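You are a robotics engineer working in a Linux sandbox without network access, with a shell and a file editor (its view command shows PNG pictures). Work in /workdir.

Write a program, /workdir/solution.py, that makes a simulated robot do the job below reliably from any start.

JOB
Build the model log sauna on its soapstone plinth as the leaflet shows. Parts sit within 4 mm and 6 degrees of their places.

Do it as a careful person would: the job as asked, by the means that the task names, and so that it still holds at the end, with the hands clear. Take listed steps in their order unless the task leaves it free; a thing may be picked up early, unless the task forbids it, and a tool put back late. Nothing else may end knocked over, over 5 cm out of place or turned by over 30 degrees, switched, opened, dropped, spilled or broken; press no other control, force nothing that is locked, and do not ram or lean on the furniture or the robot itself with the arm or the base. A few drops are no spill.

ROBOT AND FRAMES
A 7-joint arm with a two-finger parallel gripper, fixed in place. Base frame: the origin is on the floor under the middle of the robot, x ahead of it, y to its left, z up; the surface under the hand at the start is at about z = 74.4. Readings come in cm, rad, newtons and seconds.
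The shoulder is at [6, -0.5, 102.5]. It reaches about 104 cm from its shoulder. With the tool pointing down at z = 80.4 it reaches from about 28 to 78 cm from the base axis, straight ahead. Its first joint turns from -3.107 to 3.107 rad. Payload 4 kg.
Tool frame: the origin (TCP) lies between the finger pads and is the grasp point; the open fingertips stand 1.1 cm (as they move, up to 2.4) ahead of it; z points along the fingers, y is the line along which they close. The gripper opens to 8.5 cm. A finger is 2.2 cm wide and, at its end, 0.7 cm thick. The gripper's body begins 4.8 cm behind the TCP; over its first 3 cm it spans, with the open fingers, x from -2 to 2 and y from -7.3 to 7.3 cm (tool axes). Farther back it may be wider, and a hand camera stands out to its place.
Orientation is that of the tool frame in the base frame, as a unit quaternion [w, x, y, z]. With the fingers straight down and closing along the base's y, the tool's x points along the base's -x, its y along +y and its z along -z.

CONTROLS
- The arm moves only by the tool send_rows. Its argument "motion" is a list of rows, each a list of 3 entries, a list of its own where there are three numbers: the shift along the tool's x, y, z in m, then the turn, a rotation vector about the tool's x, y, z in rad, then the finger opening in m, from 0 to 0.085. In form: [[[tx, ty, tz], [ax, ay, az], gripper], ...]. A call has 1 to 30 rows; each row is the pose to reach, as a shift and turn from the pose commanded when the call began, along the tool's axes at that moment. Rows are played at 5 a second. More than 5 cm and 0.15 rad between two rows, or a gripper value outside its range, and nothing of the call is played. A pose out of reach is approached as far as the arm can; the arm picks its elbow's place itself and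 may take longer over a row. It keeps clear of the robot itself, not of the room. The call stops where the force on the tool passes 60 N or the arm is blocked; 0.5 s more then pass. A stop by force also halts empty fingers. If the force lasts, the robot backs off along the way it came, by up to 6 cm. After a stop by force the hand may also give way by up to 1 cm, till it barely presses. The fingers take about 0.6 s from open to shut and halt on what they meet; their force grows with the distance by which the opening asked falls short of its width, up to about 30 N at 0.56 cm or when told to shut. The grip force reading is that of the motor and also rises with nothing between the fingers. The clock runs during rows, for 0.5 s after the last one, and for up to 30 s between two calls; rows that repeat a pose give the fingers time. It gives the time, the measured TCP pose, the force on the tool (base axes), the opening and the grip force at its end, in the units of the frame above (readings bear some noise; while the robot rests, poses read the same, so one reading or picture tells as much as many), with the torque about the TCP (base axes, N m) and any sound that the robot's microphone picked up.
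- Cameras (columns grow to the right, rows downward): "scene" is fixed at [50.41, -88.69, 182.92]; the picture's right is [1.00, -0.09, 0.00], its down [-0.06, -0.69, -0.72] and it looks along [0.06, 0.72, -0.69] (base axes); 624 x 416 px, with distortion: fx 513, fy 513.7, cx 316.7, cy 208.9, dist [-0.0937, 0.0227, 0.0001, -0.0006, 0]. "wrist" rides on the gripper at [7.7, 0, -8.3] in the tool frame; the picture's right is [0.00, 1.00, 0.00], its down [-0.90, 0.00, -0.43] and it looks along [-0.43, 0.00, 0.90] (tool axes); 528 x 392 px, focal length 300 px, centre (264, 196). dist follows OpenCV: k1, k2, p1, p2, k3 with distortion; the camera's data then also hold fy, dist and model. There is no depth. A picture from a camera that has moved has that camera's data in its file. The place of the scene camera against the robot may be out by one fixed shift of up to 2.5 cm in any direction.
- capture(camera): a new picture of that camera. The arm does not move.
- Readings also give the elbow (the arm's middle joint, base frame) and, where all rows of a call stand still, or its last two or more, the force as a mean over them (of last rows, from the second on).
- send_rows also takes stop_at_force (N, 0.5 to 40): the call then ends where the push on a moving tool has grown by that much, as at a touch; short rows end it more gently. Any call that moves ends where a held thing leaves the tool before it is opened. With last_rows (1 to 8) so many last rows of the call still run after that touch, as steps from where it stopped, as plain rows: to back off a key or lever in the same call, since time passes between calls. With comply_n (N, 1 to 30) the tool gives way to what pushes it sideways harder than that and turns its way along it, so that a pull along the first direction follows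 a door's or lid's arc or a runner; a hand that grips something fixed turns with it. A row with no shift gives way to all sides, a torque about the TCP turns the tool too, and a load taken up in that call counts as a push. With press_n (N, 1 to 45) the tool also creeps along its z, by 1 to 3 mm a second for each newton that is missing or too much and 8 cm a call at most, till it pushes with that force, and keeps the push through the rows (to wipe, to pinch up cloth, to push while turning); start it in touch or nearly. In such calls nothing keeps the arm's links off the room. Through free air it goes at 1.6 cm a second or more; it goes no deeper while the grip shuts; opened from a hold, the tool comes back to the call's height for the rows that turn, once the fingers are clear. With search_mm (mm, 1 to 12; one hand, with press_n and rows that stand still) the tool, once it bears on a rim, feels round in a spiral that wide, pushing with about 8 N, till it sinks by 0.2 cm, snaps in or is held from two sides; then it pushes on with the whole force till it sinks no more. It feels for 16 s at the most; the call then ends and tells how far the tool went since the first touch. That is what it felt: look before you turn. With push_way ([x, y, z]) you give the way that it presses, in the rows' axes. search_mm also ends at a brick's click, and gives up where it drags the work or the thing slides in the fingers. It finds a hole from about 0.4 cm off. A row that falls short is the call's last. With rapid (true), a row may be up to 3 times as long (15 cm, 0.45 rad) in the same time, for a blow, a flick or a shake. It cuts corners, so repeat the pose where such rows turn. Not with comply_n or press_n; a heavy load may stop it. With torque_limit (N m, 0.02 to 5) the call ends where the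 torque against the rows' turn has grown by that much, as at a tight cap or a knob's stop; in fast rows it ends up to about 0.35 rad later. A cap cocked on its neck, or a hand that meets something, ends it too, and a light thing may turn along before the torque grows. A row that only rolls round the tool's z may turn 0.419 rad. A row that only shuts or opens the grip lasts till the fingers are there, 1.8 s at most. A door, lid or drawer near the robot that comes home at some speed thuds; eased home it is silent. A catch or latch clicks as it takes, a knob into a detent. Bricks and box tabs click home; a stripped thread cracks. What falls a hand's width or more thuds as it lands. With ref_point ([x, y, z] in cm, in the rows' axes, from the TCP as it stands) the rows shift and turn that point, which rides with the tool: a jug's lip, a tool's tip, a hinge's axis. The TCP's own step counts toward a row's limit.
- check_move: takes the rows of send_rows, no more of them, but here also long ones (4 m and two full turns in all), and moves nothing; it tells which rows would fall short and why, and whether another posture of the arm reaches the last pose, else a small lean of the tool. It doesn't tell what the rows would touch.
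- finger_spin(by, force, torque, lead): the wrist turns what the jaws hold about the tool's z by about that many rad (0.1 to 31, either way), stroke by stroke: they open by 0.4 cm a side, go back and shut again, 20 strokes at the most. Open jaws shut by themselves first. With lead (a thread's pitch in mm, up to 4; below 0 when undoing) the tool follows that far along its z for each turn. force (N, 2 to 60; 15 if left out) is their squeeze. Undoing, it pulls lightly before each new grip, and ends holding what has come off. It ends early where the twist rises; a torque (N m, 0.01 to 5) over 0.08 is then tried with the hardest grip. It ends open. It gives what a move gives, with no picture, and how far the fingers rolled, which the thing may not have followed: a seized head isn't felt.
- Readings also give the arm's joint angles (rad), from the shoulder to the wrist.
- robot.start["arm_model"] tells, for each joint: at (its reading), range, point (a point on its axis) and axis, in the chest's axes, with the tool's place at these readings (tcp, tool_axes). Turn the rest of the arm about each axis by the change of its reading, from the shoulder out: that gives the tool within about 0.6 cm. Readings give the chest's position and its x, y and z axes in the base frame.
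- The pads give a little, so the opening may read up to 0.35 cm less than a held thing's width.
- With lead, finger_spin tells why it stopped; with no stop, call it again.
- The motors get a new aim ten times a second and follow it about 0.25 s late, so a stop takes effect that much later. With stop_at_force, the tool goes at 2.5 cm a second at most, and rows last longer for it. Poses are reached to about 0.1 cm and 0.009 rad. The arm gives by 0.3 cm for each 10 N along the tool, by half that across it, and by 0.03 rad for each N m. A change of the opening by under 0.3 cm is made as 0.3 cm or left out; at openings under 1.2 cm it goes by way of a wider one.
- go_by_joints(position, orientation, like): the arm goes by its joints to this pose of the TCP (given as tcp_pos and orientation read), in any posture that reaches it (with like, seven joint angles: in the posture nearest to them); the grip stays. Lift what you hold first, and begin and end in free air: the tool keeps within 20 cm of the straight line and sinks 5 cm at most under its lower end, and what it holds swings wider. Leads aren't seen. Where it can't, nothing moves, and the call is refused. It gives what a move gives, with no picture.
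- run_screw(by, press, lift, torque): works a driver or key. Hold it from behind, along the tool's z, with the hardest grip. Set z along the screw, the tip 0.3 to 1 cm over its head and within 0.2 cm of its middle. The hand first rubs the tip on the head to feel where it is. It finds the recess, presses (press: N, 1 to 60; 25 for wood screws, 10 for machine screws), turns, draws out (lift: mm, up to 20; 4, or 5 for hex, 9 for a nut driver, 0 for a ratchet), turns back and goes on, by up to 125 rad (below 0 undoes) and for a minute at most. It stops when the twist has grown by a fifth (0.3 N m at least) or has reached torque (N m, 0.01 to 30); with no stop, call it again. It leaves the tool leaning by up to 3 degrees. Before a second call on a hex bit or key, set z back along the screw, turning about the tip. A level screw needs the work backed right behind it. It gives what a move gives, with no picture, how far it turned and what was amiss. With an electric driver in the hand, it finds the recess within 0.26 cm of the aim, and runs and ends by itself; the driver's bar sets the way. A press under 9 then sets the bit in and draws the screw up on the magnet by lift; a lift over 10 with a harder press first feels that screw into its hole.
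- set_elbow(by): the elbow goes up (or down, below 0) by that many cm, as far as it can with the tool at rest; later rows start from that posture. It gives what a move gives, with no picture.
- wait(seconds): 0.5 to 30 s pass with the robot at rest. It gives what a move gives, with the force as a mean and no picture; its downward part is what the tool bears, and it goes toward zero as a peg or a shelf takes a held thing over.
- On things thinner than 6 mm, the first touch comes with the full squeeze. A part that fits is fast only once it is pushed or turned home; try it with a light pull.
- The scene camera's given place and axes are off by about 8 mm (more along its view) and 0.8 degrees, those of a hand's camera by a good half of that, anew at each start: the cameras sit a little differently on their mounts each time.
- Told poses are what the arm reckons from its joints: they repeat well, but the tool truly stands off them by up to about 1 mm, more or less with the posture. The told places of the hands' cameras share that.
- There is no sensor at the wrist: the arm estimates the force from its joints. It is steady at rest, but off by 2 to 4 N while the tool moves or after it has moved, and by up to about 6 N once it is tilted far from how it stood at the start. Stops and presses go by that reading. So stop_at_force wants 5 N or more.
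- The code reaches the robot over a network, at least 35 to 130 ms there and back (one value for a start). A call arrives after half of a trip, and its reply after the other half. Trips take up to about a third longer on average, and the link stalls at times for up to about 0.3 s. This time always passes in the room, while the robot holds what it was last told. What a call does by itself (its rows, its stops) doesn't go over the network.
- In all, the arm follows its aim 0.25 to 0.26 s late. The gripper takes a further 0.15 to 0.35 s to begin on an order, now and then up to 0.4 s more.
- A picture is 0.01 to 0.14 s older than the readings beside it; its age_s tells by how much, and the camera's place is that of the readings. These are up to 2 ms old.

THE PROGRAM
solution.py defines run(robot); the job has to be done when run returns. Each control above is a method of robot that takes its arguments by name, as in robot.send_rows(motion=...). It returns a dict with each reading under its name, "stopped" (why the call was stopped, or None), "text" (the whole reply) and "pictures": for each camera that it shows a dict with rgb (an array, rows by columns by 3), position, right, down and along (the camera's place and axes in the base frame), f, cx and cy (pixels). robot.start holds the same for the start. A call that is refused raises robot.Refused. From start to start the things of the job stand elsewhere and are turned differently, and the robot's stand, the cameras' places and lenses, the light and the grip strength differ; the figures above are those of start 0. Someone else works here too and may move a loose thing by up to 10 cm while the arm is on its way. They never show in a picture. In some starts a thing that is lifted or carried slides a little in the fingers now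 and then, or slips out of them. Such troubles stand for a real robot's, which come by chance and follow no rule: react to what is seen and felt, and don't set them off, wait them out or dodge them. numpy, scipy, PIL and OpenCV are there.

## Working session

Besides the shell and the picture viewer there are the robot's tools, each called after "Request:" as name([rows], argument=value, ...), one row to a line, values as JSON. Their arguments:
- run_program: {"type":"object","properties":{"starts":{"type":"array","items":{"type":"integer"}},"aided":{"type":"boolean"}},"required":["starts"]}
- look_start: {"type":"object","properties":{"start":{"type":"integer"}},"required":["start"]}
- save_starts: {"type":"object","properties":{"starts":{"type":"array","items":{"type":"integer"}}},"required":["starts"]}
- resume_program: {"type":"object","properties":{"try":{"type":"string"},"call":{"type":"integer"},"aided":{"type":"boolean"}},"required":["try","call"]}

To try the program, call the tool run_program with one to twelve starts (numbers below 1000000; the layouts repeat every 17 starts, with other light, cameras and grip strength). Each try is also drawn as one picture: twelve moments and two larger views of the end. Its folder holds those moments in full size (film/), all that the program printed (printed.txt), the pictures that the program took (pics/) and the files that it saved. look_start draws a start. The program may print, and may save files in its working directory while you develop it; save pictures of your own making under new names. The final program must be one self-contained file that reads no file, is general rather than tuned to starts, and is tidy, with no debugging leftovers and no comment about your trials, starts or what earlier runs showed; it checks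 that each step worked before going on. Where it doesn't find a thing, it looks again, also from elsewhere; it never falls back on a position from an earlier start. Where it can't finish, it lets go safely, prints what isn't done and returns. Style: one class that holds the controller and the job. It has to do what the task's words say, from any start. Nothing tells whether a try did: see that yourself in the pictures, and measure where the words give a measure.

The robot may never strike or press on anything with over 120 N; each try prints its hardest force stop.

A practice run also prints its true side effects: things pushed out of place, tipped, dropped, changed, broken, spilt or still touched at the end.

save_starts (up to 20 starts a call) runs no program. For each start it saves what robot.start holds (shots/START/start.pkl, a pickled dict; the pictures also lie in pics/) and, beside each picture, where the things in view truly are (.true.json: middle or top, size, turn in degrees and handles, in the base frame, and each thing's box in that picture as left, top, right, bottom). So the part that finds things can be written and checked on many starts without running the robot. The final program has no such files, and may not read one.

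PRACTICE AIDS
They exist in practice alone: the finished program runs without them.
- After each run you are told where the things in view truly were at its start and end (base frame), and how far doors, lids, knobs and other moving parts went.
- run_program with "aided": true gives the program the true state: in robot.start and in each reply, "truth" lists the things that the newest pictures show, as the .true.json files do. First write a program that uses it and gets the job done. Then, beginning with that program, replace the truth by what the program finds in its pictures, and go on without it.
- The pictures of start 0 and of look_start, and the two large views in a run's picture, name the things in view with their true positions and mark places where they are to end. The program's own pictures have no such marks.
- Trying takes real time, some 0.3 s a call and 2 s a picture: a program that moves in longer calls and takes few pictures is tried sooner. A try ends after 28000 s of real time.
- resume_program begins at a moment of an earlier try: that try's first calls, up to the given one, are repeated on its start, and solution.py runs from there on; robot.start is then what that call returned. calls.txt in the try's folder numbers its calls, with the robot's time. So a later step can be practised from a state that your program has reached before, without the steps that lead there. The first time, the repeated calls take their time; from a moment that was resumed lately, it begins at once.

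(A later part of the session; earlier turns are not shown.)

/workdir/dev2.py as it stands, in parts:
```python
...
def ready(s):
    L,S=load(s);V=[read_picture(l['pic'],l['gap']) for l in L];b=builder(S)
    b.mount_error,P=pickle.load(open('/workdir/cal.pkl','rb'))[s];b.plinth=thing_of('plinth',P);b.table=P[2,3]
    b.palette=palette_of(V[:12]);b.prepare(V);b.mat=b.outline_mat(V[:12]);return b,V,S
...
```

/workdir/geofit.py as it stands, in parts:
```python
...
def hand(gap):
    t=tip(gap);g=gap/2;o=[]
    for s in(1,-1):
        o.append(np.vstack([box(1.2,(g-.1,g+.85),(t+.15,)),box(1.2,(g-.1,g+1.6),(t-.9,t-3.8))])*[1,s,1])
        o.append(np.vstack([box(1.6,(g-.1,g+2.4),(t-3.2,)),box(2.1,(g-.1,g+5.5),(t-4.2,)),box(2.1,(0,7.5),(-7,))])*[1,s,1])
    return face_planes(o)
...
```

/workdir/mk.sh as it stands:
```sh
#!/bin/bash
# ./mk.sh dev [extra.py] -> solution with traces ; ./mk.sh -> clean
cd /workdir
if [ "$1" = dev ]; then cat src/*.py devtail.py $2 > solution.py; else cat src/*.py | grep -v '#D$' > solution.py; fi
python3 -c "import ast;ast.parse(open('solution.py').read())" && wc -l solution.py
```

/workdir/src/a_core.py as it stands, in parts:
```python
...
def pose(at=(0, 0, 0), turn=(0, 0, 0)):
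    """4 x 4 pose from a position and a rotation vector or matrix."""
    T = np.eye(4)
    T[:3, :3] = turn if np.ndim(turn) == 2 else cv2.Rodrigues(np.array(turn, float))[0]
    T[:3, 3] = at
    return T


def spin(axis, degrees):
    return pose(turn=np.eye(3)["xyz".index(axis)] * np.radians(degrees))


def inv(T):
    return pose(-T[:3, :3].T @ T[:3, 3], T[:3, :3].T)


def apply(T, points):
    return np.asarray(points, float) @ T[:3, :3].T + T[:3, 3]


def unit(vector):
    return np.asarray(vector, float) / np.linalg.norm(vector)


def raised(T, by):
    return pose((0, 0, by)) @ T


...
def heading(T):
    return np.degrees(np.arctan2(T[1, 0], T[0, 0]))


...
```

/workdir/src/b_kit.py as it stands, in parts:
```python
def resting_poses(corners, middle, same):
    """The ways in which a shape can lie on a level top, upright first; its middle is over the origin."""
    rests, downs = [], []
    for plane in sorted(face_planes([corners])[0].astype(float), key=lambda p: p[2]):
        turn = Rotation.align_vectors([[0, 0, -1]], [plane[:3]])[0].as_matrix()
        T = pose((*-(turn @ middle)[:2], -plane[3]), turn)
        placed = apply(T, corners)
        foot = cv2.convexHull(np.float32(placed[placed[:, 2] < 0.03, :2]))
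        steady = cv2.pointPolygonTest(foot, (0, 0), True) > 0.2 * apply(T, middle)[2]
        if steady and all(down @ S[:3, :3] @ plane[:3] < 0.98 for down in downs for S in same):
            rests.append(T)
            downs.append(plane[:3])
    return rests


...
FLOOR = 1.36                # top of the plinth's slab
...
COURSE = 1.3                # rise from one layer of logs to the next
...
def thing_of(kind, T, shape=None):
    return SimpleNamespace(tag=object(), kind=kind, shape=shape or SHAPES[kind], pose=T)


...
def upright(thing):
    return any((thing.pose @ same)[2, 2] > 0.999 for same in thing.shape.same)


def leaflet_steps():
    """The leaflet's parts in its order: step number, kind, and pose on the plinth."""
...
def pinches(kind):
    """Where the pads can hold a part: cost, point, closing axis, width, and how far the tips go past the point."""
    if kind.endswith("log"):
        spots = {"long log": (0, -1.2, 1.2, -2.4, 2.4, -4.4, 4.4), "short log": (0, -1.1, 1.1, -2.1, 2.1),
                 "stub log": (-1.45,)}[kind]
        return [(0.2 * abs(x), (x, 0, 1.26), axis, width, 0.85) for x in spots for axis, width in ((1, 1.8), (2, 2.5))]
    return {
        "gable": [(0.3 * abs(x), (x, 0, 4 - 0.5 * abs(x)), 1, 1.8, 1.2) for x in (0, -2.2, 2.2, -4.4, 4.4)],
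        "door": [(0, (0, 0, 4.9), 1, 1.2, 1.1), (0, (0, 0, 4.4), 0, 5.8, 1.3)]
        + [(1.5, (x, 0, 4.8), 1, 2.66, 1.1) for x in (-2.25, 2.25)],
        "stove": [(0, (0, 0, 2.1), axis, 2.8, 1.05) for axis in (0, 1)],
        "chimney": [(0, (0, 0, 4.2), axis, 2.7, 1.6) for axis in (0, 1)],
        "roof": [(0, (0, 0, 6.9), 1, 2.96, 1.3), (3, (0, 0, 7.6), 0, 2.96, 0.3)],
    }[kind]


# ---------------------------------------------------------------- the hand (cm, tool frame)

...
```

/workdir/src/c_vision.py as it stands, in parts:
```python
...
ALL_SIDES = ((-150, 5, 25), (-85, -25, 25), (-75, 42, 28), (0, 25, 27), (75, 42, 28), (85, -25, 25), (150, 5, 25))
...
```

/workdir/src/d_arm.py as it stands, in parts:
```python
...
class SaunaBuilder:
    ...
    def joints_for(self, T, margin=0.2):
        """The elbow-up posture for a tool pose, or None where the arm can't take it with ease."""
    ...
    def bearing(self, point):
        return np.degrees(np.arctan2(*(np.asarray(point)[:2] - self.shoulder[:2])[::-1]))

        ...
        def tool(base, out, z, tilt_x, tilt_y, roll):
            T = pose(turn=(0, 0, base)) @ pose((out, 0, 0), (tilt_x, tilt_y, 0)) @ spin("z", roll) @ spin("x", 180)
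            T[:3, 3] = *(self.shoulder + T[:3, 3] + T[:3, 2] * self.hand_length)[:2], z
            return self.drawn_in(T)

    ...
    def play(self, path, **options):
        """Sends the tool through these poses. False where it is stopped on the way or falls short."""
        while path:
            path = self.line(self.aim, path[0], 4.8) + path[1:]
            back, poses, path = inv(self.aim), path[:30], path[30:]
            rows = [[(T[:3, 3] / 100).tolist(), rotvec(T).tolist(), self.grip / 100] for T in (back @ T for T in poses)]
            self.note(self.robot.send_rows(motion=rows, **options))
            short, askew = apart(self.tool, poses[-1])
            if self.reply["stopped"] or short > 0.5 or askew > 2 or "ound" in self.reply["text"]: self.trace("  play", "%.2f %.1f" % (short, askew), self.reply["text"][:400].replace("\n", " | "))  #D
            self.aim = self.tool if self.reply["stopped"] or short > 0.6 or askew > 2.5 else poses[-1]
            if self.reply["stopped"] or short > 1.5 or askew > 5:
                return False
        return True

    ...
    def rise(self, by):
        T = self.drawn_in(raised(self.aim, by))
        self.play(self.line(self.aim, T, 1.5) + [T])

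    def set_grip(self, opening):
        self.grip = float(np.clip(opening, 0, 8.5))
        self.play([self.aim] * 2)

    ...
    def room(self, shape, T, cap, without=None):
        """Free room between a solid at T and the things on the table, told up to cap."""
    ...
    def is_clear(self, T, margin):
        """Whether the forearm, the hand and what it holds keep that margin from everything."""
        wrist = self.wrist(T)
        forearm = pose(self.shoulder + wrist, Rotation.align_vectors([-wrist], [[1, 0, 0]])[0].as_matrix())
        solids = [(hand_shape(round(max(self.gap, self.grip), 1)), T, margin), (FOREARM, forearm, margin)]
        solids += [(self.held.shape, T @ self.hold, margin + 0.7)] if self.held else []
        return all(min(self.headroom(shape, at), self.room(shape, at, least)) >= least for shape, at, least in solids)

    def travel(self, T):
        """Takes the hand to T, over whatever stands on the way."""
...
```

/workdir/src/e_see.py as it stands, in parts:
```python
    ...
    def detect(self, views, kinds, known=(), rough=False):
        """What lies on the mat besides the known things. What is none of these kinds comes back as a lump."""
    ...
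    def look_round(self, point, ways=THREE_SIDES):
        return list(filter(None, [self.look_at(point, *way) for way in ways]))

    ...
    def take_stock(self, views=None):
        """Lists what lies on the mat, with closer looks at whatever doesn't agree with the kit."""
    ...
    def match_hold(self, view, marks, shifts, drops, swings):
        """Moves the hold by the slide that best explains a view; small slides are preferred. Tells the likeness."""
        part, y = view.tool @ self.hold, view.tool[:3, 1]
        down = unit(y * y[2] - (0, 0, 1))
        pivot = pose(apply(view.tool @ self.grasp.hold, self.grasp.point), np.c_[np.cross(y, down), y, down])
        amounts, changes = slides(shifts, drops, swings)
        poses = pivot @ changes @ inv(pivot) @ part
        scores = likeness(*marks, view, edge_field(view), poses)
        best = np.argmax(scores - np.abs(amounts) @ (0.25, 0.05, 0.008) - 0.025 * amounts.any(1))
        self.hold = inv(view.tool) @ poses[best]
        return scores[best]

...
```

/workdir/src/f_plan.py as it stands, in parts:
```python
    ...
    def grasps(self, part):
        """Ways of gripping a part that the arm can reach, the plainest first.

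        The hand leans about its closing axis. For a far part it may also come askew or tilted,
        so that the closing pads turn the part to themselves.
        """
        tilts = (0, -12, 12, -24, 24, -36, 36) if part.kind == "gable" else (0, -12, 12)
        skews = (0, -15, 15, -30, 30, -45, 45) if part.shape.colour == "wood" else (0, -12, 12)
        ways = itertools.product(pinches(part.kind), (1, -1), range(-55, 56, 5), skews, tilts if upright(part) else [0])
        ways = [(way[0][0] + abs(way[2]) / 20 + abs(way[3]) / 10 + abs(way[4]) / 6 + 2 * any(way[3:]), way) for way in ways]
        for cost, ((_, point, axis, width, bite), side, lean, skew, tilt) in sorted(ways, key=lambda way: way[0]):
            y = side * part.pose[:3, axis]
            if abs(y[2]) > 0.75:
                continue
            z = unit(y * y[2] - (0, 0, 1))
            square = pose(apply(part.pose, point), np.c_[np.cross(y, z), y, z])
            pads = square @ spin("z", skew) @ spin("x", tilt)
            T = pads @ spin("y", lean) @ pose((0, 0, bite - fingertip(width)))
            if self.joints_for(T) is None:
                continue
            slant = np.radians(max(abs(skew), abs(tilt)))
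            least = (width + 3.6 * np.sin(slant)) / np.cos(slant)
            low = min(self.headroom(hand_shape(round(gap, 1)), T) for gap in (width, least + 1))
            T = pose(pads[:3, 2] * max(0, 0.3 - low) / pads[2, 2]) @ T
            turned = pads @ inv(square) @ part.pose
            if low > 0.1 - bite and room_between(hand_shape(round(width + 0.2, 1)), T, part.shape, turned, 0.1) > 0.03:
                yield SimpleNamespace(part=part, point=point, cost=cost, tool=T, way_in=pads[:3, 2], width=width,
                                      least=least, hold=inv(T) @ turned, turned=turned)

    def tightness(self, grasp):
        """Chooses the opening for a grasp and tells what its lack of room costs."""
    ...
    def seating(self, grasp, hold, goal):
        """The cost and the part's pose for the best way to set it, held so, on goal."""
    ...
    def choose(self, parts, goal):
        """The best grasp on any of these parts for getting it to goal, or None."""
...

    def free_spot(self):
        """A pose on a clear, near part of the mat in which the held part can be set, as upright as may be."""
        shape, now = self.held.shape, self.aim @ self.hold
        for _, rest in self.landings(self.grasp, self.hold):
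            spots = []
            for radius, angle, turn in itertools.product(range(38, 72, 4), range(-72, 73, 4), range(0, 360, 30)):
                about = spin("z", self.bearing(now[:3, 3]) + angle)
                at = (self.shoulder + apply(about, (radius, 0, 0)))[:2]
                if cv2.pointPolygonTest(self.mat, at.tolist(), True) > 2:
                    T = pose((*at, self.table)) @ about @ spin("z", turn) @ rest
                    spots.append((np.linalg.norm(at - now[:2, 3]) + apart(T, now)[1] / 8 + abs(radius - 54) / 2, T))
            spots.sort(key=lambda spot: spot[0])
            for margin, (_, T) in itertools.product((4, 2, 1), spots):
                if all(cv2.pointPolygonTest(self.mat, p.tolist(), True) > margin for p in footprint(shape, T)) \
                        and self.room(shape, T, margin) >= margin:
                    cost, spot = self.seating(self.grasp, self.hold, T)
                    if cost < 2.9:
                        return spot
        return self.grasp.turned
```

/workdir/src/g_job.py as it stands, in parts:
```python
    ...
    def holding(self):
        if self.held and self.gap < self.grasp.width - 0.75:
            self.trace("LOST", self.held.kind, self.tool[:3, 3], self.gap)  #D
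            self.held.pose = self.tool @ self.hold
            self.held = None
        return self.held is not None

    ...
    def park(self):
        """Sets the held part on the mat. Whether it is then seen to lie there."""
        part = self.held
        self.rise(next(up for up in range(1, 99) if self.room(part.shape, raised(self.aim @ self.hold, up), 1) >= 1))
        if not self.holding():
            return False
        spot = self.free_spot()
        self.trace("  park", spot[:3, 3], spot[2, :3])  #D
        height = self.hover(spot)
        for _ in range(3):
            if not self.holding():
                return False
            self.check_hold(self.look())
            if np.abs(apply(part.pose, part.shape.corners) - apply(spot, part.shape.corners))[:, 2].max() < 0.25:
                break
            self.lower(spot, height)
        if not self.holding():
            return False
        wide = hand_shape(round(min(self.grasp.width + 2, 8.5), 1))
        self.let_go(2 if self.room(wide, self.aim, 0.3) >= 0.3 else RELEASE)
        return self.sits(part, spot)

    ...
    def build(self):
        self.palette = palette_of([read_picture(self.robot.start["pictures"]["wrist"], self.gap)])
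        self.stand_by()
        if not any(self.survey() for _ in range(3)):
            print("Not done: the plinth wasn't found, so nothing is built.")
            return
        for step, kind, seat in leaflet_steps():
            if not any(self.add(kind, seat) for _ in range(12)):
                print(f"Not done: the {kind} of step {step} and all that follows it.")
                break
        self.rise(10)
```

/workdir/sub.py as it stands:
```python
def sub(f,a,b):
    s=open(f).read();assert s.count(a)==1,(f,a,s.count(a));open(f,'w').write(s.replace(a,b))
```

```bash
cd /workdir && python3 - <<'E'
from sub import sub
sub('src/b_kit.py','> 0.2 * apply(T, middle)[2]','> 0.08 * apply(T, middle)[2]')
sub('src/b_kit.py','''for x in (0, -2.2, 2.2, -4.4, 4.4)],
        "door"''','''for x in (0, -2.2, 2.2, -4.4, 4.4)]
        + [(2, (0, 0, 2.93), 2, 5.8, 0.85)],
        "door"''')
sub('src/b_kit.py','''# ---------------------------------------------------------------- the hand (cm''','''def way_in(y, T):
    """The way in which pads that close along y come to a part at T: from above or, lying level, from its own top."""
    up = T[:3, 2] if abs(y[2]) > 0.75 else np.array([0, 0, 1])
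    return unit(y * (y @ up) - up)


# ---------------------------------------------------------------- the hand (cm''')
sub('src/f_plan.py','''            if abs(y[2]) > 0.75:
                continue
            z = unit(y * y[2] - (0, 0, 1))
''','''            if abs(y[2]) > 0.75 and (part.kind, axis) != ("gable", 1):
                continue
            z = way_in(y, part.pose)
''')
sub('src/f_plan.py','max(0, 0.3 - low) / pads[2, 2]','max(0, 0.3 - low) / min(pads[2, 2], -0.5)')
sub('src/e_see.py','down = unit(y * y[2] - (0, 0, 1))','down = way_in(y, part)')
sub('src/f_plan.py','''    def free_spot(self):''','''    def perch(self):
        """A pose for a gable that is held flat: on the walls, its peak jutting out to be taken by a level hand."""
        best, least = None, np.inf
        for end, shift in itertools.product((0, 180), (0, -1, 1)):
            T = self.plinth.pose @ spin("z", end) @ pose((6.5, shift, FLOOR + 6 * COURSE + 2.16)) @ spin("z", 90) @ spin("x", 90)
            cost, spot = self.seating(self.grasp, self.hold, T)
            if spot is not None and self.room(self.held.shape, raised(spot, 1), 0.5) >= 0.5:
                grasp = self.choose([thing_of("gable", spot)], None)
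                if grasp and cost + grasp.cost + abs(shift) < least:
                    best, least = spot, cost + grasp.cost + abs(shift)
        return self.free_spot() if best is None else best

    def free_spot(self):''')
sub('src/g_job.py','spot = self.free_spot()','spot = self.perch() if part.kind == "gable" and abs(self.hold[1, 2]) > 0.9 else self.free_spot()')
sub('src/d_arm.py','''self.reply["text"][:400].replace("\\n", " | "))''','''self.reply["stopped"], [l for l in self.reply["text"].split("\\n") if "ound" in l or "reach" in l])''')
E
cat > t26.py <<'E'
from dev2 import *
for s in range(102,119):
    b,V,S=ready(s)
    b.loose=b.detect(V,['leaflet','roof'],[b.plinth],rough=True);b.loose=[t for t in b.loose if t.kind!='lump']
    steps=leaflet_steps()
    out=[]
    for end in (0,180):
        b.built=[thing_of(k,b.plinth.pose@T) for _,k,T in steps[:16]+[steps[16 if end==0 else 17]]]
        best=[]
        for shift in (0,-1,1):
            T=b.plinth.pose @ spin("z", end) @ pose((6.5, shift, FLOOR + 6 * COURSE + 2.16)) @ spin("z", 90) @ spin("x", 90)
            g=b.choose([thing_of('gable',T)],None)
            best.append(None if not g or g.width>5 else '%.1f/%.1f/%d'%(g.cost,b.tightness(g),b.is_clear(raised(pose(-4*g.tool[:3,2])@g.tool,5),.5)))
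        out.append(best)
    print(s,round((heading(b.plinth.pose)-b.bearing(b.plinth.pose[:3,3])+180)%360-180),round(np.hypot(*(b.plinth.pose[:2,3]-b.shoulder[:2]))),out,flush=True)
E
time python3 t26.py
```

```text
102 -60 50 [['2.5/0.0/1', '2.5/0.0/1', '2.5/0.0/1'], ['0.0/0.0/1', '0.0/0.0/1', '0.0/0.0/1']]/workdir/src/b_kit.py:180: RuntimeWarning: invalid value encountered in sqrt
  return 1.1 + 5.715 * (np.sqrt(1 - (gap / 11.43 - 0.103) ** 2) - 0.768)
Traceback (most recent call last):
  File "/workdir/t26.py", line 12, in <module>
    g=b.choose([thing_of('gable',T)],None)
  File "cls", line 500, in choose
  File "cls", line 444, in grasps
  File "cls", line 444, in <genexpr>
  File "/workdir/src/b_kit.py", line 193, in hand_shape
    return solid(pieces + [box(2, 2.2, (-8, -4.6)), box(3.8, 4.4, (-14, -7.5)), box((3, 10.5), 4.6, (-14, -7.2)),
  File "/workdir/src/b_kit.py", line 20, in solid
    planes = face_planes(pieces)
  File "/workdir/src/a_core.py", line 80, in face_planes
    sets = [np.unique(ConvexHull(v).equations.round(5) + 0.0, axis=0) for v in pieces]
                      ~~~~~~~~~~^^^
  File "scipy/spatial/_qhull.pyx", line 2492, in scipy.spatial._qhull.ConvexHull.__init__
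  File "scipy/spatial/_qhull.pyx", line 284, in scipy.spatial._qhull._Qhull.__init__
ValueError: Points cannot contain NaN

real	0m3.678s
user	0m3.606s
sys	0m0.226s
```

```bash
cd /workdir && python3 - <<'E'
from sub import sub
sub('src/f_plan.py','''            if self.joints_for(T) is None:
                continue
            slant = np.radians(max(abs(skew), abs(tilt)))
            least = (width + 3.6 * np.sin(slant)) / np.cos(slant)
''','''            slant = np.radians(max(abs(skew), abs(tilt)))
            least = (width + 3.6 * np.sin(slant)) / np.cos(slant)
            if least > 7.5 or self.joints_for(T) is None:
                continue
''')
E
time python3 t26.py
```

```text
102 -60 50 [['2.5/0.0/1', '2.5/0.0/1', '2.5/0.0/1'], ['0.0/0.0/1', '0.0/0.0/1', '0.0/0.0/1']]
103 -170 56 [['1.0/0.0/1', '1.0/0.0/1', '1.0/0.0/1'], [None, None, None]]
104 -88 52 [['1.0/0.0/1', '1.0/0.0/1', '1.0/0.0/1'], ['0.8/0.0/1', '0.8/0.0/1', '0.8/0.0/1']]
105 -81 56 [['1.5/0.0/1', '1.5/0.0/1', '1.5/0.0/1'], ['0.5/0.0/1', '0.5/0.0/1', '0.5/0.0/1']]
106 -75 51 [['1.8/0.0/1', '1.8/0.0/1', '1.8/0.0/1'], ['0.0/0.0/1', '0.2/0.0/1', '0.0/0.0/1']]
107 -85 54 [['1.2/0.0/1', '1.2/0.0/1', '1.2/0.0/1'], ['0.8/0.0/1', '0.8/0.0/1', '0.8/0.0/1']]
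108 3 53 [[None, None, None], ['1.8/0.0/1', '2.0/0.0/1', '1.8/0.0/1']]
109 -82 56 [['1.5/0.0/1', '1.5/0.0/1', '1.5/0.0/1'], ['0.5/0.0/1', '0.5/0.0/1', '0.5/0.0/1']]
110 -69 52 [['2.0/0.0/1', '2.0/0.0/1', '2.0/0.0/1'], ['0.0/0.0/1', '0.0/0.0/1', '0.0/0.0/1']]
111 -85 56 [['1.2/0.0/1', '1.2/0.0/1', '1.2/0.0/1'], ['0.8/0.0/1', '0.8/0.0/1', '0.8/0.0/1']]
112 -72 55 [['2.0/0.0/1', '2.0/0.0/1', '1.8/0.0/1'], ['0.0/0.0/1', '0.0/0.0/1', '0.0/0.0/1']]
113 -22 50 [[None, None, None], ['0.8/0.0/1', '0.5/0.0/1', '0.8/0.0/1']]
114 -81 54 [['1.5/0.0/1', '1.5/0.0/1', '1.5/0.0/1'], ['0.5/0.0/1', '0.5/0.0/1', '0.5/0.0/1']]
115 -83 52 [['1.2/0.0/1', '1.2/0.0/1', '1.2/0.0/1'], ['0.5/0.0/1', '0.5/0.0/1', '0.5/0.0/1']]
116 -80 57 [['1.5/0.0/1', '1.5/0.0/1', '1.5/0.0/1'], ['0.5/0.0/1', '0.5/0.0/1', '0.5/0.0/1']]
117 -84 50 [['1.2/0.0/1', '1.2/0.0/1', '1.2/0.0/1'], ['0.8/0.0/1', '0.8/0.0/1', '0.5/0.0/1']]
118 -74 57 [['1.8/0.0/1', '1.8/0.0/1', '1.8/0.0/1'], ['0.2/0.0/1', '0.2/0.0/1', '0.0/0.0/1']]
real	0m26.724s
user	0m26.408s
sys	0m0.611s
```

```bash
cd /workdir && python3 - <<'E'
from sub import sub
sub('src/g_job.py','''        for step, kind, seat in leaflet_steps():
''','''        outward = self.plinth.pose[:2, 0] @ (self.plinth.pose[:2, 3] - self.shoulder[:2])
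        steps = sorted(leaflet_steps(), key=lambda s: (s[0], s[1] == "gable" and s[2][0, 3] * outward < 0))
        for step, kind, seat in steps:      # the far gable comes first, which leaves the near end free as a perch
''')
E
cat > expA.py <<'E'


def EXPERIMENT(b):
    rng = np.random.default_rng(int(np.asarray(b.robot.start["pictures"]["wrist"]["rgb"], np.int64).sum()))
    mode = "A" if rng.random() < 0.36 else "B"
    if mode == "A": todo = [0, 0, 1, 1, 2, 6, 16 + rng.integers(2), 18, 19, 19]
    else: todo = [0, 1] + list(range(int(rng.integers(2, 18)), 20))
    b.trace("NOTE mode", mode, todo); print(mode, end=" ")
    take = b.take
    class End(Exception): pass
    def gremlin(grasp):
        ok = take(grasp); n = len(b.built)
        if ok and b.holding() and n in todo and upright(grasp.part) and grasp.cost < 2:
            todo.remove(n); shape = b.held.shape
            if mode == "A" or n < 2 and rng.random() < 0.8:
                T = b.free_spot() @ inv(b.hold); b.where = None
                for _ in range(50):
                    D = T @ spin("x", rng.choice([-1, 1]) * rng.uniform(40, 65) * (0.3 if n == 18 else 1)) @ spin("y", rng.uniform(-25, 25))
                    if b.joints_for(raised(D, 5)) is not None: break
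            else:
                seat = b.plinth.pose @ leaflet_steps()[n][2]
                base = seat if rng.random() < 0.7 else grasp.turned
                for _ in range(50):
                    D = base @ pose((*rng.uniform(-4, 4, 2), 0)) @ spin("z", rng.uniform(-35, 35) + 180 * rng.integers(2)) @ inv(b.hold)
                    if b.joints_for(raised(D, 9)) is not None: break
                b.where = apply(D @ b.hold, shape.middle)
            D = raised(D, next(up for up in range(40) if b.is_clear(raised(D, up), 1.8)))
            b.travel(D); g = b.grip; b.set_grip(8.5); b.rise(5); b.set_grip(g)
            b.trace("NOTE dropped", grasp.part.kind, n, b.where)
        return ok
    def find_again(part):
        b.take_stock()
        due = Counter(kind for _, kind, _ in leaflet_steps()[len(b.built):])
        if due - Counter(t.kind for t in b.loose) or any(t.kind == "lump" for t in b.loose):
            b.trace("NOTE astray", part.kind)
            b.look_round(b.where if b.where is not None else (*part.pose[:2, 3], b.table + 1), ALL_SIDES)
            raise End
    b.take, b.find_again, b.where = gremlin, find_again, None
    try: b.build()
    except End: pass
E
./mk.sh dev expA.py
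```

```text
1456 solution.py
```

Request:
run_program(starts=[104,105,106,107,108,109,110,111,112,113,114,115], aided=true)

```text
start 104: the program ran to its end; ended at 888 s after 415 calls; force stops 0; side effects: none; picture: runs/015_start104/film.png
truly, at the start (base frame, cm): soapstone plinth middle [49.2, 28.4, 74.6], turned -55.0 degrees; short log middle [12.9, 49.9, 74.6], turned -44.0 degrees; short log middle [26.0, 36.2, 74.6], turned -43.0 degrees; short log middle [21.4, 46.7, 74.6], turned -42.0 degrees; short log middle [26.3, 30.5, 74.6], turned 135.0 degrees; short log middle [20.9, 56.0, 74.6], turned -43.0 degrees; short log middle [33.5, 42.8, 74.6], turned -35.0 degrees; long log middle [29.1, 53.9, 74.6], turned -45.0 degrees; long log middle [30.2, 58.6, 74.6], turned -43.0 degrees; long log middle [32.3, 62.4, 74.6], turned -44.0 degrees; long log middle [36.1, 75.8, 74.6], turned -75.0 degrees; stub log middle [43.0, 47.5, 74.6], turned 62.0 degrees; stub log middle [53.4, 54.3, 74.6], turned -95.0 degrees; stub log middle [46.7, 62.9, 74.6], turned 42.0 degrees; stub log middle [54.9, 44.6, 74.6], turned -167.0 degrees; log gable middle [47.9, 9.2, 76.2], turned -49.0 degrees
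truly, at the end (base frame, cm): soapstone plinth middle [49.2, 28.4, 74.6], turned -55.0 degrees; short log middle [53.3, 23.0, 76.0], turned 35.0 degrees; short log middle [26.0, 36.2, 74.6], turned -43.0 degrees; short log middle [45.5, 34.2, 78.6], turned -144.0 degrees; short log middle [26.3, 30.5, 74.6], turned 135.0 degrees; short log middle [53.3, 22.9, 78.6], turned 35.0 degrees; short log middle [45.5, 34.1, 76.0], turned -145.0 degrees; long log middle [29.1, 53.9, 74.6], turned -45.0 degrees; long log middle [30.2, 58.6, 74.6], turned -43.0 degrees; long log middle [53.1, 31.2, 77.3], turned -55.0 degrees; long log middle [53.4, 27.4, 79.7], turned -48.0 degrees; stub log middle [42.4, 30.8, 77.3], turned 125.0 degrees; stub log middle [42.4, 30.9, 79.9], turned 125.0 degrees; stub log middle [49.2, 21.1, 79.9], turned -54.0 degrees; stub log middle [49.2, 21.1, 77.3], turned -54.0 degrees; log gable middle [47.9, 9.2, 76.2], turned -49.0 degrees
B built 11 calls 415 real 946 cpu 115 lost 3

start 105: the program ran to its end; ended at 246 s after 98 calls; force stops 0; side effects: model stove on the floor; picture: runs/015_start105/film.png
truly, at the start (base frame, cm): soapstone plinth middle [49.8, 34.3, 75.3], turned -42.0 degrees; short log middle [11.0, 49.9, 75.3], turned -53.0 degrees; short log middle [24.9, 35.5, 75.3], turned -16.0 degrees; short log middle [12.7, 56.5, 75.3], turned -42.0 degrees; short log middle [26.6, 43.3, 75.3], turned -47.0 degrees; short log middle [14.3, 60.4, 75.3], turned -45.0 degrees; short log middle [39.6, 50.3, 75.3], turned -4.0 degrees; long log middle [22.7, 60.2, 75.3], turned -37.0 degrees; long log middle [26.0, 63.4, 75.3], turned -43.0 degrees; long log middle [33.7, 80.1, 75.3], turned -34.0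 degrees; long log middle [35.6, 66.3, 75.3], turned -42.0 degrees; stub log middle [51.0, 53.6, 75.3], turned -13.0 degrees; stub log middle [36.8, 28.9, 75.3], turned -51.0 degrees; stub log middle [26.2, 68.4, 75.3], turned -39.0 degrees; stub log middle [65.0, 42.5, 75.3], turned -86.0 degrees; log gable middle [71.1, -1.2, 76.9], turned -18.0 degrees
truly, at the end (base frame, cm): soapstone plinth middle [49.8, 34.3, 75.3], turned -42.0 degrees; short log middle [11.0, 49.9, 75.3], turned -53.0 degrees; short log middle [24.9, 35.5, 75.3], turned -16.0 degrees; short log middle [12.7, 56.5, 75.3], turned -42.0 degrees; short log middle [26.6, 43.3, 75.3], turned -47.0 degrees; short log middle [14.3, 60.4, 75.3], turned -45.0 degrees; short log middle [39.6, 50.3, 75.3], turned -4.0 degrees; long log middle [22.7, 60.2, 75.3], turned -37.0 degrees; long log middle [26.0, 63.4, 75.3], turned -43.0 degrees; long log middle [35.6, 66.3, 75.3], turned -42.0 degrees; stub log middle [51.0, 53.6, 75.3], turned -13.0 degrees; stub log middle [36.8, 28.9, 75.3], turned -51.0 degrees; stub log middle [26.2, 68.4, 75.3], turned -39.0 degrees; stub log middle [65.0, 42.5, 75.3], turned -86.0 degrees; log gable middle [71.1, -1.2, 76.9], turned -18.0 degrees; log gable middle [65.9, 23.7, 76.9], turned -169.0 degrees
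A built 0 calls 98 real 251 cpu 36 lost 1

start 106: the program ran to its end; ended at 259 s after 106 calls; force stops 0; side effects: model stove on the floor; picture: runs/015_start106/film.png
truly, at the start (base frame, cm): soapstone plinth middle [52.5, 20.8, 75.2], turned -50.0 degrees; short log middle [11.1, 47.5, 75.1], turned 127.0 degrees; short log middle [39.4, 16.6, 75.1], turned -57.0 degrees; short log middle [18.0, 53.1, 75.1], turned -64.0 degrees; short log middle [28.1, 27.7, 75.1], turned -34.0 degrees; short log middle [36.2, 49.9, 75.1], turned 137.0 degrees; short log middle [24.8, 38.5, 75.1], turned -135.0 degrees; long log middle [30.9, 46.5, 75.1], turned -49.0 degrees; long log middle [47.4, 61.1, 75.1], turned 132.0 degrees; long log middle [37.6, 55.4, 75.1], turned -52.0 degrees; long log middle [39.3, 61.2, 75.1], turned -52.0 degrees; stub log middle [74.0, 27.0, 75.1], turned 93.0 degrees; stub log middle [39.2, 34.2, 75.1], turned -51.0 degrees; stub log middle [57.6, 35.7, 75.1], turned -77.0 degrees; stub log middle [62.3, 41.4, 75.1], turned -31.0 degrees; log gable middle [62.8, 2.3, 76.8], turned -13.0 degrees
truly, at the end (base frame, cm): soapstone plinth middle [52.5, 20.8, 75.2], turned -50.0 degrees; short log middle [11.1, 47.5, 75.1], turned 127.0 degrees; short log middle [18.0, 53.1, 75.1], turned -64.0 degrees; short log middle [28.1, 27.7, 75.1], turned -34.0 degrees; short log middle [36.2, 49.9, 75.1], turned 137.0 degrees; short log middle [24.8, 38.5, 75.1], turned -135.0 degrees; long log middle [30.9, 46.5, 75.1], turned -49.0 degrees; long log middle [47.4, 61.1, 75.1], turned 132.0 degrees; long log middle [37.6, 55.4, 75.1], turned -52.0 degrees; long log middle [39.3, 61.2, 75.1], turned -52.0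 degrees; stub log middle [74.0, 27.0, 75.1], turned 93.0 degrees; stub log middle [39.2, 34.2, 75.1], turned -51.0 degrees; stub log middle [57.6, 35.7, 75.1], turned -77.0 degrees; stub log middle [62.3, 41.4, 75.1], turned -31.0 degrees; log gable middle [62.8, 2.3, 76.8], turned -13.0 degrees; log gable middle [84.3, -18.7, 76.8], turned -18.0 degrees
B built 0 calls 106 real 291 cpu 35 lost 1

start 107: the program ran to its end; ended at 1920 s after 940 calls; force stops 0; side effects: none; picture: runs/015_start107/film.png
truly, at the start (base frame, cm): soapstone plinth middle [47.5, 34.0, 76.3], turned -45.0 degrees; short log middle [9.4, 53.0, 76.2], turned -46.0 degrees; short log middle [21.5, 40.4, 76.2], turned -69.0 degrees; short log middle [14.6, 56.0, 76.2], turned -57.0 degrees; short log middle [26.7, 44.7, 76.2], turned -47.0 degrees; short log middle [19.0, 59.5, 76.2], turned -49.0 degrees; short log middle [30.5, 46.7, 76.2], turned -44.0 degrees; long log middle [27.3, 58.1, 76.2], turned -54.0 degrees; long log middle [34.6, 57.0, 76.2], turned -47.0 degrees; long log middle [43.4, 66.3, 76.2], turned 45.0 degrees; long log middle [34.7, 79.2, 76.2], turned -63.0 degrees; stub log middle [32.3, 68.1, 76.2], turned 156.0 degrees; stub log middle [51.7, 51.6, 76.2], turned 38.0 degrees; stub log middle [63.2, 39.8, 76.2], turned 136.0 degrees; stub log middle [49.7, 59.4, 76.2], turned -56.0 degrees; log gable middle [50.9, 15.7, 77.9], turned 40.0 degrees
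truly, at the end (base frame, cm): soapstone plinth middle [47.5, 34.0, 76.3], turned -45.0 degrees; short log middle [42.8, 39.0, 77.7], turned -136.0 degrees; short log middle [52.4, 29.4, 82.8], turned -135.0 degrees; short log middle [52.4, 29.4, 77.7], turned -135.0 degrees; short log middle [42.8, 39.0, 82.8], turned -135.0 degrees; short log middle [42.9, 39.0, 80.2], turned -135.0 degrees; short log middle [52.4, 29.4, 80.2], turned -135.0 degrees; long log middle [50.8, 37.4, 78.9], turned 135.0 degrees; long log middle [44.4, 31.0, 84.1], turned -45.0 degrees; long log middle [50.8, 37.4, 81.5], turned -45.0 degrees; long log middle [50.8, 37.4, 84.1], turned -45.0 degrees; stub log middle [40.2, 35.2, 81.5], turned 135.0 degrees; stub log middle [40.3, 35.2, 78.9], turned 135.0 degrees; log gable middle [50.9, 15.7, 77.9], turned 40.0 degrees; log gable middle [69.6, 10.2, 77.9], turned -48.0 degrees; red model door middle [44.4, 31.1, 79.6], turned -46.0 degrees
A built 16 calls 940 real 1762 cpu 217 lost 7

start 108: the program ran to its end; ended at 1643 s after 566 calls; force stops 0; side effects: none; picture: runs/015_start108/film.png
truly, at the start (base frame, cm): soapstone plinth middle [46.4, 34.4, 76.3], turned 43.0 degrees; short log middle [-1.6, 56.2, 76.2], turned 162.0 degrees; short log middle [13.9, 40.2, 76.2], turned -48.0 degrees; short log middle [9.0, 57.0, 76.2], turned -38.0 degrees; short log middle [19.4, 45.2, 76.2], turned -43.0 degrees; short log middle [11.6, 61.8, 76.2], turned 139.0 degrees; short log middle [26.2, 51.1, 76.2], turned -49.0 degrees; long log middle [24.5, 61.1, 76.2], turned 129.0 degrees; long log middle [44.6, 78.3, 76.2], turned -71.0 degrees; long log middle [24.6, 67.3, 76.2], turned -43.0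 degrees; long log middle [30.7, 71.7, 76.2], turned -20.0 degrees; stub log middle [38.0, 50.7, 76.2], turned -116.0 degrees; stub log middle [44.2, 50.0, 76.2], turned 52.0 degrees; stub log middle [29.0, 36.3, 76.2], turned -106.0 degrees; stub log middle [54.3, 52.2, 76.2], turned 124.0 degrees; log gable middle [43.8, 16.8, 77.9], turned -39.0 degrees
truly, at the end (base frame, cm): soapstone plinth middle [46.4, 34.4, 76.3], turned 43.0 degrees; short log middle [-1.6, 56.2, 76.2], turned 162.0 degrees; short log middle [13.9, 40.2, 76.2], turned -48.0 degrees; short log middle [9.0, 57.0, 76.2], turned -38.0 degrees; short log middle [19.4, 45.2, 76.2], turned -43.0 degrees; short log middle [11.6, 61.8, 76.2], turned 139.0 degrees; short log middle [26.2, 51.1, 76.2], turned -49.0 degrees; long log middle [24.5, 61.1, 76.2], turned 129.0 degrees; long log middle [44.6, 78.3, 76.2], turned -71.0 degrees; long log middle [24.6, 67.3, 76.2], turned -43.0 degrees; long log middle [30.7, 71.7, 76.2], turned -20.0 degrees; stub log middle [38.0, 50.7, 76.2], turned -116.0 degrees; stub log middle [44.2, 50.0, 76.2], turned 52.0 degrees; stub log middle [29.0, 36.3, 76.2], turned -106.0 degrees; stub log middle [54.3, 52.2, 76.2], turned 124.0 degrees; log gable middle [43.5, 17.0, 77.9], turned -39.0 degrees
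A Not done: the stove of step 2 and all that follows it.
built 0 calls 566 real 1649 cpu 472 lost 1

start 109: the program ran to its end; ended at 2056 s after 952 calls; force stops 0; side effects: none; picture: runs/015_start109/film.png
truly, at the start (base frame, cm): soapstone plinth middle [48.3, 36.8, 75.8], turned -41.0 degrees; short log middle [11.1, 46.2, 75.7], turned 136.0 degrees; short log middle [16.5, 47.5, 75.7], turned -41.0 degrees; short log middle [14.0, 54.4, 75.7], turned -42.0 degrees; short log middle [26.6, 43.0, 75.7], turned -42.0 degrees; short log middle [17.6, 56.6, 75.7], turned -44.0 degrees; short log middle [30.9, 47.2, 75.7], turned -40.0 degrees; long log middle [22.5, 60.1, 75.7], turned -42.0 degrees; long log middle [30.1, 58.6, 75.7], turned -43.0 degrees; long log middle [27.1, 67.7, 75.7], turned -45.0 degrees; long log middle [34.7, 67.9, 75.7], turned -49.0 degrees; stub log middle [38.4, 20.7, 75.7], turned 131.0 degrees; stub log middle [45.4, 54.4, 75.7], turned 45.0 degrees; stub log middle [63.7, 42.6, 75.7], turned -87.0 degrees; stub log middle [47.9, 73.9, 75.7], turned -89.0 degrees; log gable middle [43.9, 24.0, 77.4], turned 148.0 degrees
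truly, at the end (base frame, cm): soapstone plinth middle [48.3, 36.8, 75.8], turned -41.0 degrees; short log middle [53.6, 32.5, 77.2], turned 49.0 degrees; short log middle [43.3, 41.5, 79.7], turned 49.0 degrees; short log middle [53.5, 32.5, 79.7], turned 49.0 degrees; short log middle [43.3, 41.5, 77.2], turned 49.0 degrees; short log middle [43.3, 41.4, 82.3], turned 49.0 degrees; short log middle [53.5, 32.5, 82.3], turned -131.0 degrees; long log middle [51.4, 40.4, 81.0], turned 139.0 degrees; long log middle [51.4, 40.3, 83.6], turned -41.0 degrees; long log middle [45.5, 33.6, 83.6], turned -41.0 degrees; long log middle [51.4, 40.4, 78.5], turned 139.0 degrees; stub log middle [41.0, 37.5, 81.0], turned 139.0 degrees; stub log middle [49.9, 29.7, 78.5], turned -41.0 degrees; stub log middle [41.0, 37.5, 78.5], turned 139.0 degrees; stub log middle [49.9, 29.7, 81.0], turned -41.0 degrees; log gable middle [50.3, 23.0, 76.5], turned -36.0 degrees
A built 17 calls 952 real 1876 cpu 232 lost 8

start 110: the program ran to its end; ended at 273 s after 110 calls; force stops 0; side effects: none; picture: runs/015_start110/film.png
truly, at the start (base frame, cm): soapstone plinth middle [55.6, 14.5, 75.3], turned -53.0 degrees; short log middle [19.4, 38.2, 75.2], turned -53.0 degrees; short log middle [36.1, 18.6, 75.2], turned 122.0 degrees; short log middle [19.5, 45.6, 75.2], turned 135.0 degrees; short log middle [38.2, 26.2, 75.2], turned 130.0 degrees; short log middle [28.0, 42.9, 75.2], turned -49.0 degrees; short log middle [63.5, 39.8, 75.2], turned -46.0 degrees; long log middle [35.4, 40.2, 75.2], turned -54.0 degrees; long log middle [31.3, 55.7, 75.2], turned -59.0 degrees; long log middle [41.7, 50.7, 75.2], turned -53.0 degrees; long log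 middle [46.8, 53.0, 75.2], turned -47.0 degrees; stub log middle [71.1, 25.9, 75.2], turned -30.0 degrees; stub log middle [66.9, 20.7, 75.2], turned 163.0 degrees; stub log middle [56.2, 38.4, 75.2], turned -17.0 degrees; stub log middle [52.2, 58.5, 75.2], turned 83.0 degrees; log gable middle [62.0, -7.7, 76.9], turned 151.0 degrees
truly, at the end (base frame, cm): soapstone plinth middle [55.6, 14.5, 75.3], turned -53.0 degrees; short log middle [19.4, 38.2, 75.2], turned -53.0 degrees; short log middle [36.1, 18.6, 75.2], turned 122.0 degrees; short log middle [19.5, 45.6, 75.2], turned 135.0 degrees; short log middle [38.2, 26.2, 75.2], turned 130.0 degrees; short log middle [28.0, 42.9, 75.2], turned -49.0 degrees; short log middle [63.5, 39.8, 75.2], turned -46.0 degrees; long log middle [35.4, 40.2, 75.2], turned -54.0 degrees; long log middle [31.3, 55.7, 75.2], turned -59.0 degrees; long log middle [41.7, 50.7, 75.2], turned -53.0 degrees; long log middle [46.8, 53.0, 75.2], turned -47.0 degrees; stub log middle [71.1, 25.9, 75.2], turned -30.0 degrees; stub log middle [66.9, 20.7, 75.2], turned 163.0 degrees; stub log middle [56.2, 38.4, 75.2], turned -17.0 degrees; stub log middle [52.2, 58.5, 75.2], turned 83.0 degrees; log gable middle [62.0, -7.7, 76.9], turned 151.0 degrees
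B built 0 calls 110 real 295 cpu 33 lost 1

start 111: the program ran to its end; ended at 578 s after 239 calls; force stops 0; side effects: model door on the floor; picture: runs/015_start111/film.png
truly, at the start (base frame, cm): soapstone plinth middle [50.7, 33.0, 75.9], turned -48.0 degrees; short log middle [6.7, 56.8, 75.8], turned 152.0 degrees; short log middle [29.2, 35.0, 75.8], turned -44.0 degrees; short log middle [13.3, 59.6, 75.8], turned 143.0 degrees; short log middle [29.5, 40.7, 75.8], turned -46.0 degrees; short log middle [16.2, 44.0, 75.8], turned -47.0 degrees; short log middle [31.8, 44.2, 75.8], turned -48.0 degrees; long log middle [28.4, 57.1, 75.8], turned -44.0 degrees; long log middle [28.9, 62.8, 75.8], turned -50.0 degrees; long log middle [26.0, 74.8, 75.8], turned 125.0 degrees; long log middle [48.4, 69.5, 75.8], turned 115.0 degrees; stub log middle [48.1, 54.7, 75.8], turned 37.0 degrees; stub log middle [47.0, 17.2, 75.8], turned -174.0 degrees; stub log middle [54.0, 53.5, 75.8], turned 60.0 degrees; stub log middle [61.7, 45.6, 75.8], turned -97.0 degrees; log gable middle [68.6, 9.1, 77.5], turned 133.0 degrees
truly, at the end (base frame, cm): soapstone plinth middle [50.7, 33.0, 75.9], turned -48.0 degrees; short log middle [6.7, 56.8, 75.8], turned 152.0 degrees; short log middle [29.2, 35.0, 75.8], turned -44.0 degrees; short log middle [13.3, 59.6, 75.8], turned 143.0 degrees; short log middle [29.5, 40.7, 75.8], turned -46.0 degrees; short log middle [16.2, 44.0, 75.8], turned -47.0 degrees; short log middle [31.8, 44.2, 75.8], turned -48.0 degrees; long log middle [28.4, 57.1, 75.8], turned -44.0 degrees; long log middle [28.9, 62.8, 75.8], turned -50.0 degrees; long log middle [26.0, 74.8, 75.8], turned 125.0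 degrees; long log middle [48.5, 69.6, 75.8], turned 115.0 degrees; stub log middle [48.1, 54.7, 75.8], turned 37.0 degrees; stub log middle [47.0, 17.2, 75.8], turned -174.0 degrees; stub log middle [54.0, 53.5, 75.8], turned 60.0 degrees; stub log middle [61.7, 45.6, 75.8], turned -97.0 degrees; log gable middle [68.6, 9.1, 77.5], turned 133.0 degrees
A built 1 calls 239 real 587 cpu 85 lost 3

start 112: the program ran to its end; ended at 290 s after 122 calls; force stops 0; side effects: model stove on the floor; picture: runs/015_start112/film.png
truly, at the start (base frame, cm): soapstone plinth middle [53.9, 25.9, 75.5], turned -43.0 degrees; short log middle [9.1, 47.3, 75.5], turned 123.0 degrees; short log middle [33.7, 22.1, 75.5], turned 135.0 degrees; short log middle [15.5, 49.9, 75.5], turned -51.0 degrees; short log middle [28.7, 35.5, 75.5], turned -37.0 degrees; short log middle [21.7, 50.1, 75.5], turned -45.0 degrees; short log middle [69.0, 33.6, 75.5], turned 131.0 degrees; long log middle [28.7, 49.6, 75.5], turned -39.0 degrees; long log middle [34.2, 52.9, 75.5], turned -48.0 degrees; long log middle [36.1, 57.3, 75.5], turned -43.0 degrees; long log middle [42.4, 60.8, 75.5], turned 141.0 degrees; stub log middle [39.3, 34.8, 75.5], turned 135.0 degrees; stub log middle [44.3, 39.3, 75.5], turned -36.0 degrees; stub log middle [49.6, 48.8, 75.5], turned 48.0 degrees; stub log middle [65.3, 30.7, 75.5], turned 126.0 degrees; log gable middle [74.2, -4.6, 77.1], turned -139.0 degrees
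truly, at the end (base frame, cm): soapstone plinth middle [53.9, 25.9, 75.5], turned -43.0 degrees; short log middle [33.7, 22.1, 75.5], turned 135.0 degrees; short log middle [28.7, 35.5, 75.5], turned -37.0 degrees; short log middle [69.0, 33.6, 75.5], turned 131.0 degrees; long log middle [28.7, 49.6, 75.5], turned -39.0 degrees; long log middle [42.4, 60.8, 75.5], turned 141.0 degrees; stub log middle [49.6, 48.8, 75.5], turned 48.0 degrees; stub log middle [65.3, 30.7, 75.5], turned 126.0 degrees; log gable middle [74.2, -4.6, 77.1], turned -139.0 degrees; log gable middle [67.1, 3.6, 77.1], turned 96.0 degrees; red model door middle [87.5, -7.3, 77.4], turned -102.0 degrees; dark model roof middle [80.2, 14.4, 78.2], turned -43.0 degrees; model chimney middle [58.1, 9.2, 76.5], turned -172.0 degrees
B built 0 calls 122 real 304 cpu 33 lost 1

start 113: the program ran to its end; ended at 993 s after 420 calls; force stops 0; side effects: none; picture: runs/015_start113/film.png
truly, at the start (base frame, cm): soapstone plinth middle [35.0, 41.2, 74.9], turned 33.0 degrees; short log middle [-13.2, 55.2, 74.8], turned -51.0 degrees; short log middle [4.2, 42.7, 74.8], turned -40.0 degrees; short log middle [-4.5, 56.2, 74.8], turned -34.0 degrees; short log middle [8.4, 44.8, 74.8], turned -42.0 degrees; short log middle [-1.4, 60.1, 74.8], turned -47.0 degrees; short log middle [11.8, 47.0, 74.8], turned -40.0 degrees; long log middle [4.1, 62.2, 74.8], turned -46.0 degrees; long log middle [5.4, 68.5, 74.8], turned -39.0 degrees; long log middle [8.4, 72.7, 74.8], turned -42.0 degrees; long log middle [25.6, 77.1, 74.8], turned 67.0 degrees; stub log middle [25.2, 56.4, 74.8], turned -52.0 degrees; stub log middle [28.8, 62.7, 74.8], turned 175.0 degrees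; stub log middle [20.0, 30.5, 74.8], turned -176.0 degrees; stub log middle [14.1, 79.0, 74.8], turned 10.0 degrees; log gable middle [31.2, 20.2, 76.5], turned -65.0 degrees
truly, at the end (base frame, cm): soapstone plinth middle [35.0, 41.2, 74.9], turned 33.0 degrees; short log middle [29.1, 37.8, 76.3], turned 124.0 degrees; short log middle [4.2, 42.7, 74.8], turned -40.0 degrees; short log middle [40.5, 45.2, 76.3], turned 123.0 degrees; short log middle [8.4, 44.8, 74.8], turned -42.0 degrees; short log middle [-1.4, 60.1, 74.8], turned -47.0 degrees; short log middle [11.8, 47.0, 74.8], turned -40.0 degrees; long log middle [4.1, 62.2, 74.8], turned -46.0 degrees; long log middle [5.4, 68.5, 74.8], turned -39.0 degrees; long log middle [8.4, 72.7, 74.8], turned -42.0 degrees; long log middle [25.6, 77.1, 74.8], turned 67.0 degrees; stub log middle [38.1, 41.3, 77.1], turned -150.0 degrees; stub log middle [32.4, 34.5, 77.6], turned -147.0 degrees; stub log middle [35.4, 23.7, 74.5], turned 15.0 degrees; stub log middle [14.1, 79.0, 74.8], turned 10.0 degrees; log gable middle [31.2, 20.2, 76.5], turned -65.0 degrees
B built 5 calls 420 real 1025 cpu 169 lost 4

start 114: the program ran to its end; ended at 248 s after 100 calls; force stops 0; side effects: none; picture: runs/015_start114/film.png
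truly, at the start (base frame, cm): soapstone plinth middle [46.4, 36.2, 75.1], turned -39.0 degrees; short log middle [5.6, 51.4, 75.0], turned -40.0 degrees; short log middle [22.2, 37.8, 75.0], turned -36.0 degrees; short log middle [10.9, 53.0, 75.0], turned -39.0 degrees; short log middle [37.1, 54.1, 75.0], turned -125.0 degrees; short log middle [10.5, 60.0, 75.0], turned -55.0 degrees; short log middle [41.7, 19.3, 75.0], turned -41.0 degrees; long log middle [20.0, 58.5, 75.0], turned -39.0 degrees; long log middle [23.9, 60.3, 75.0], turned -39.0 degrees; long log middle [25.8, 63.3, 75.0], turned -41.0 degrees; long log middle [35.5, 79.8, 75.0], turned 52.0 degrees; stub log middle [29.1, 42.4, 75.0], turned -65.0 degrees; stub log middle [33.6, 29.8, 75.0], turned 16.0 degrees; stub log middle [49.9, 50.8, 75.0], turned 168.0 degrees; stub log middle [62.8, 42.4, 75.0], turned -150.0 degrees; log gable middle [75.8, 3.6, 76.7], turned 142.0 degrees
truly, at the end (base frame, cm): soapstone plinth middle [46.4, 36.2, 75.1], turned -39.0 degrees; short log middle [5.6, 51.4, 75.0], turned -40.0 degrees; short log middle [22.2, 37.8, 75.0], turned -36.0 degrees; short log middle [10.9, 53.0, 75.0], turned -39.0 degrees; short log middle [37.1, 54.1, 75.0], turned -125.0 degrees; short log middle [10.5, 60.0, 75.0], turned -55.0 degrees; short log middle [41.7, 19.3, 75.0], turned -41.0 degrees; long log middle [20.0, 58.5, 75.0], turned -39.0 degrees; long log middle [23.9, 60.3, 75.0], turned -39.0 degrees; long log middle [25.8, 63.3, 75.0], turned -41.0 degrees; long log middle [35.5, 79.8, 75.0], turned 52.0 degrees; stub log middle [29.1, 42.4, 75.0], turned -65.0 degrees; stub log middle [33.6, 29.8, 75.0], turned 16.0 degrees; stub log middle [49.9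, 50.8, 75.0], turned 168.0 degrees; stub log middle [62.8, 42.4, 75.0], turned -150.0 degrees; log gable middle [75.8, 3.6, 76.7], turned 142.0 degrees
B built 0 calls 100 real 249 cpu 32 lost 1

start 115: the program ran to its end; ended at 1646 s after 565 calls; force stops 0; side effects: none; picture: runs/015_start115/film.png
truly, at the start (base frame, cm): soapstone plinth middle [49.1, 28.0, 76.2], turned -50.0 degrees; short log middle [7.4, 56.3, 76.1], turned 120.0 degrees; short log middle [28.2, 46.5, 76.1], turned -47.0 degrees; short log middle [20.7, 69.6, 76.1], turned -148.0 degrees; short log middle [38.9, 17.8, 76.1], turned -47.0 degrees; short log middle [41.4, 71.4, 76.1], turned 141.0 degrees; short log middle [24.8, 37.4, 76.1], turned 97.0 degrees; long log middle [26.3, 56.6, 76.1], turned -45.0 degrees; long log middle [29.6, 59.3, 76.1], turned -50.0 degrees; long log middle [34.2, 63.0, 76.1], turned -55.0 degrees; long log middle [36.2, 67.2, 76.1], turned -52.0 degrees; stub log middle [39.9, 44.9, 76.1], turned -44.0 degrees; stub log middle [43.6, 51.6, 76.1], turned -172.0 degrees; stub log middle [15.3, 54.6, 76.1], turned -54.0 degrees; stub log middle [54.4, 45.7, 76.1], turned 66.0 degrees; log gable middle [58.6, 9.6, 77.8], turned -79.0 degrees
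truly, at the end (base frame, cm): soapstone plinth middle [49.1, 28.0, 76.2], turned -50.0 degrees; short log middle [7.4, 56.3, 76.1], turned 120.0 degrees; short log middle [28.2, 46.5, 76.1], turned -47.0 degrees; short log middle [20.7, 69.6, 76.1], turned -148.0 degrees; short log middle [38.9, 17.8, 76.1], turned -47.0 degrees; short log middle [41.4, 71.4, 76.1], turned 141.0 degrees; short log middle [24.8, 37.4, 76.1], turned 97.0 degrees; long log middle [26.3, 56.6, 76.1], turned -45.0 degrees; long log middle [29.6, 59.3, 76.1], turned -50.0 degrees; long log middle [34.2, 63.0, 76.1], turned -55.0 degrees; long log middle [36.2, 67.2, 76.1], turned -52.0 degrees; stub log middle [39.9, 44.9, 76.1], turned -44.0 degrees; stub log middle [43.6, 51.6, 76.1], turned -172.0 degrees; stub log middle [15.3, 54.6, 76.1], turned -54.0 degrees; stub log middle [54.4, 45.7, 76.1], turned 66.0 degrees; log gable middle [58.3, 10.2, 77.8], turned -80.0 degrees
B Not done: the stove of step 2 and all that follows it.
built 0 calls 565 real 1686 cpu 509 lost 1
```

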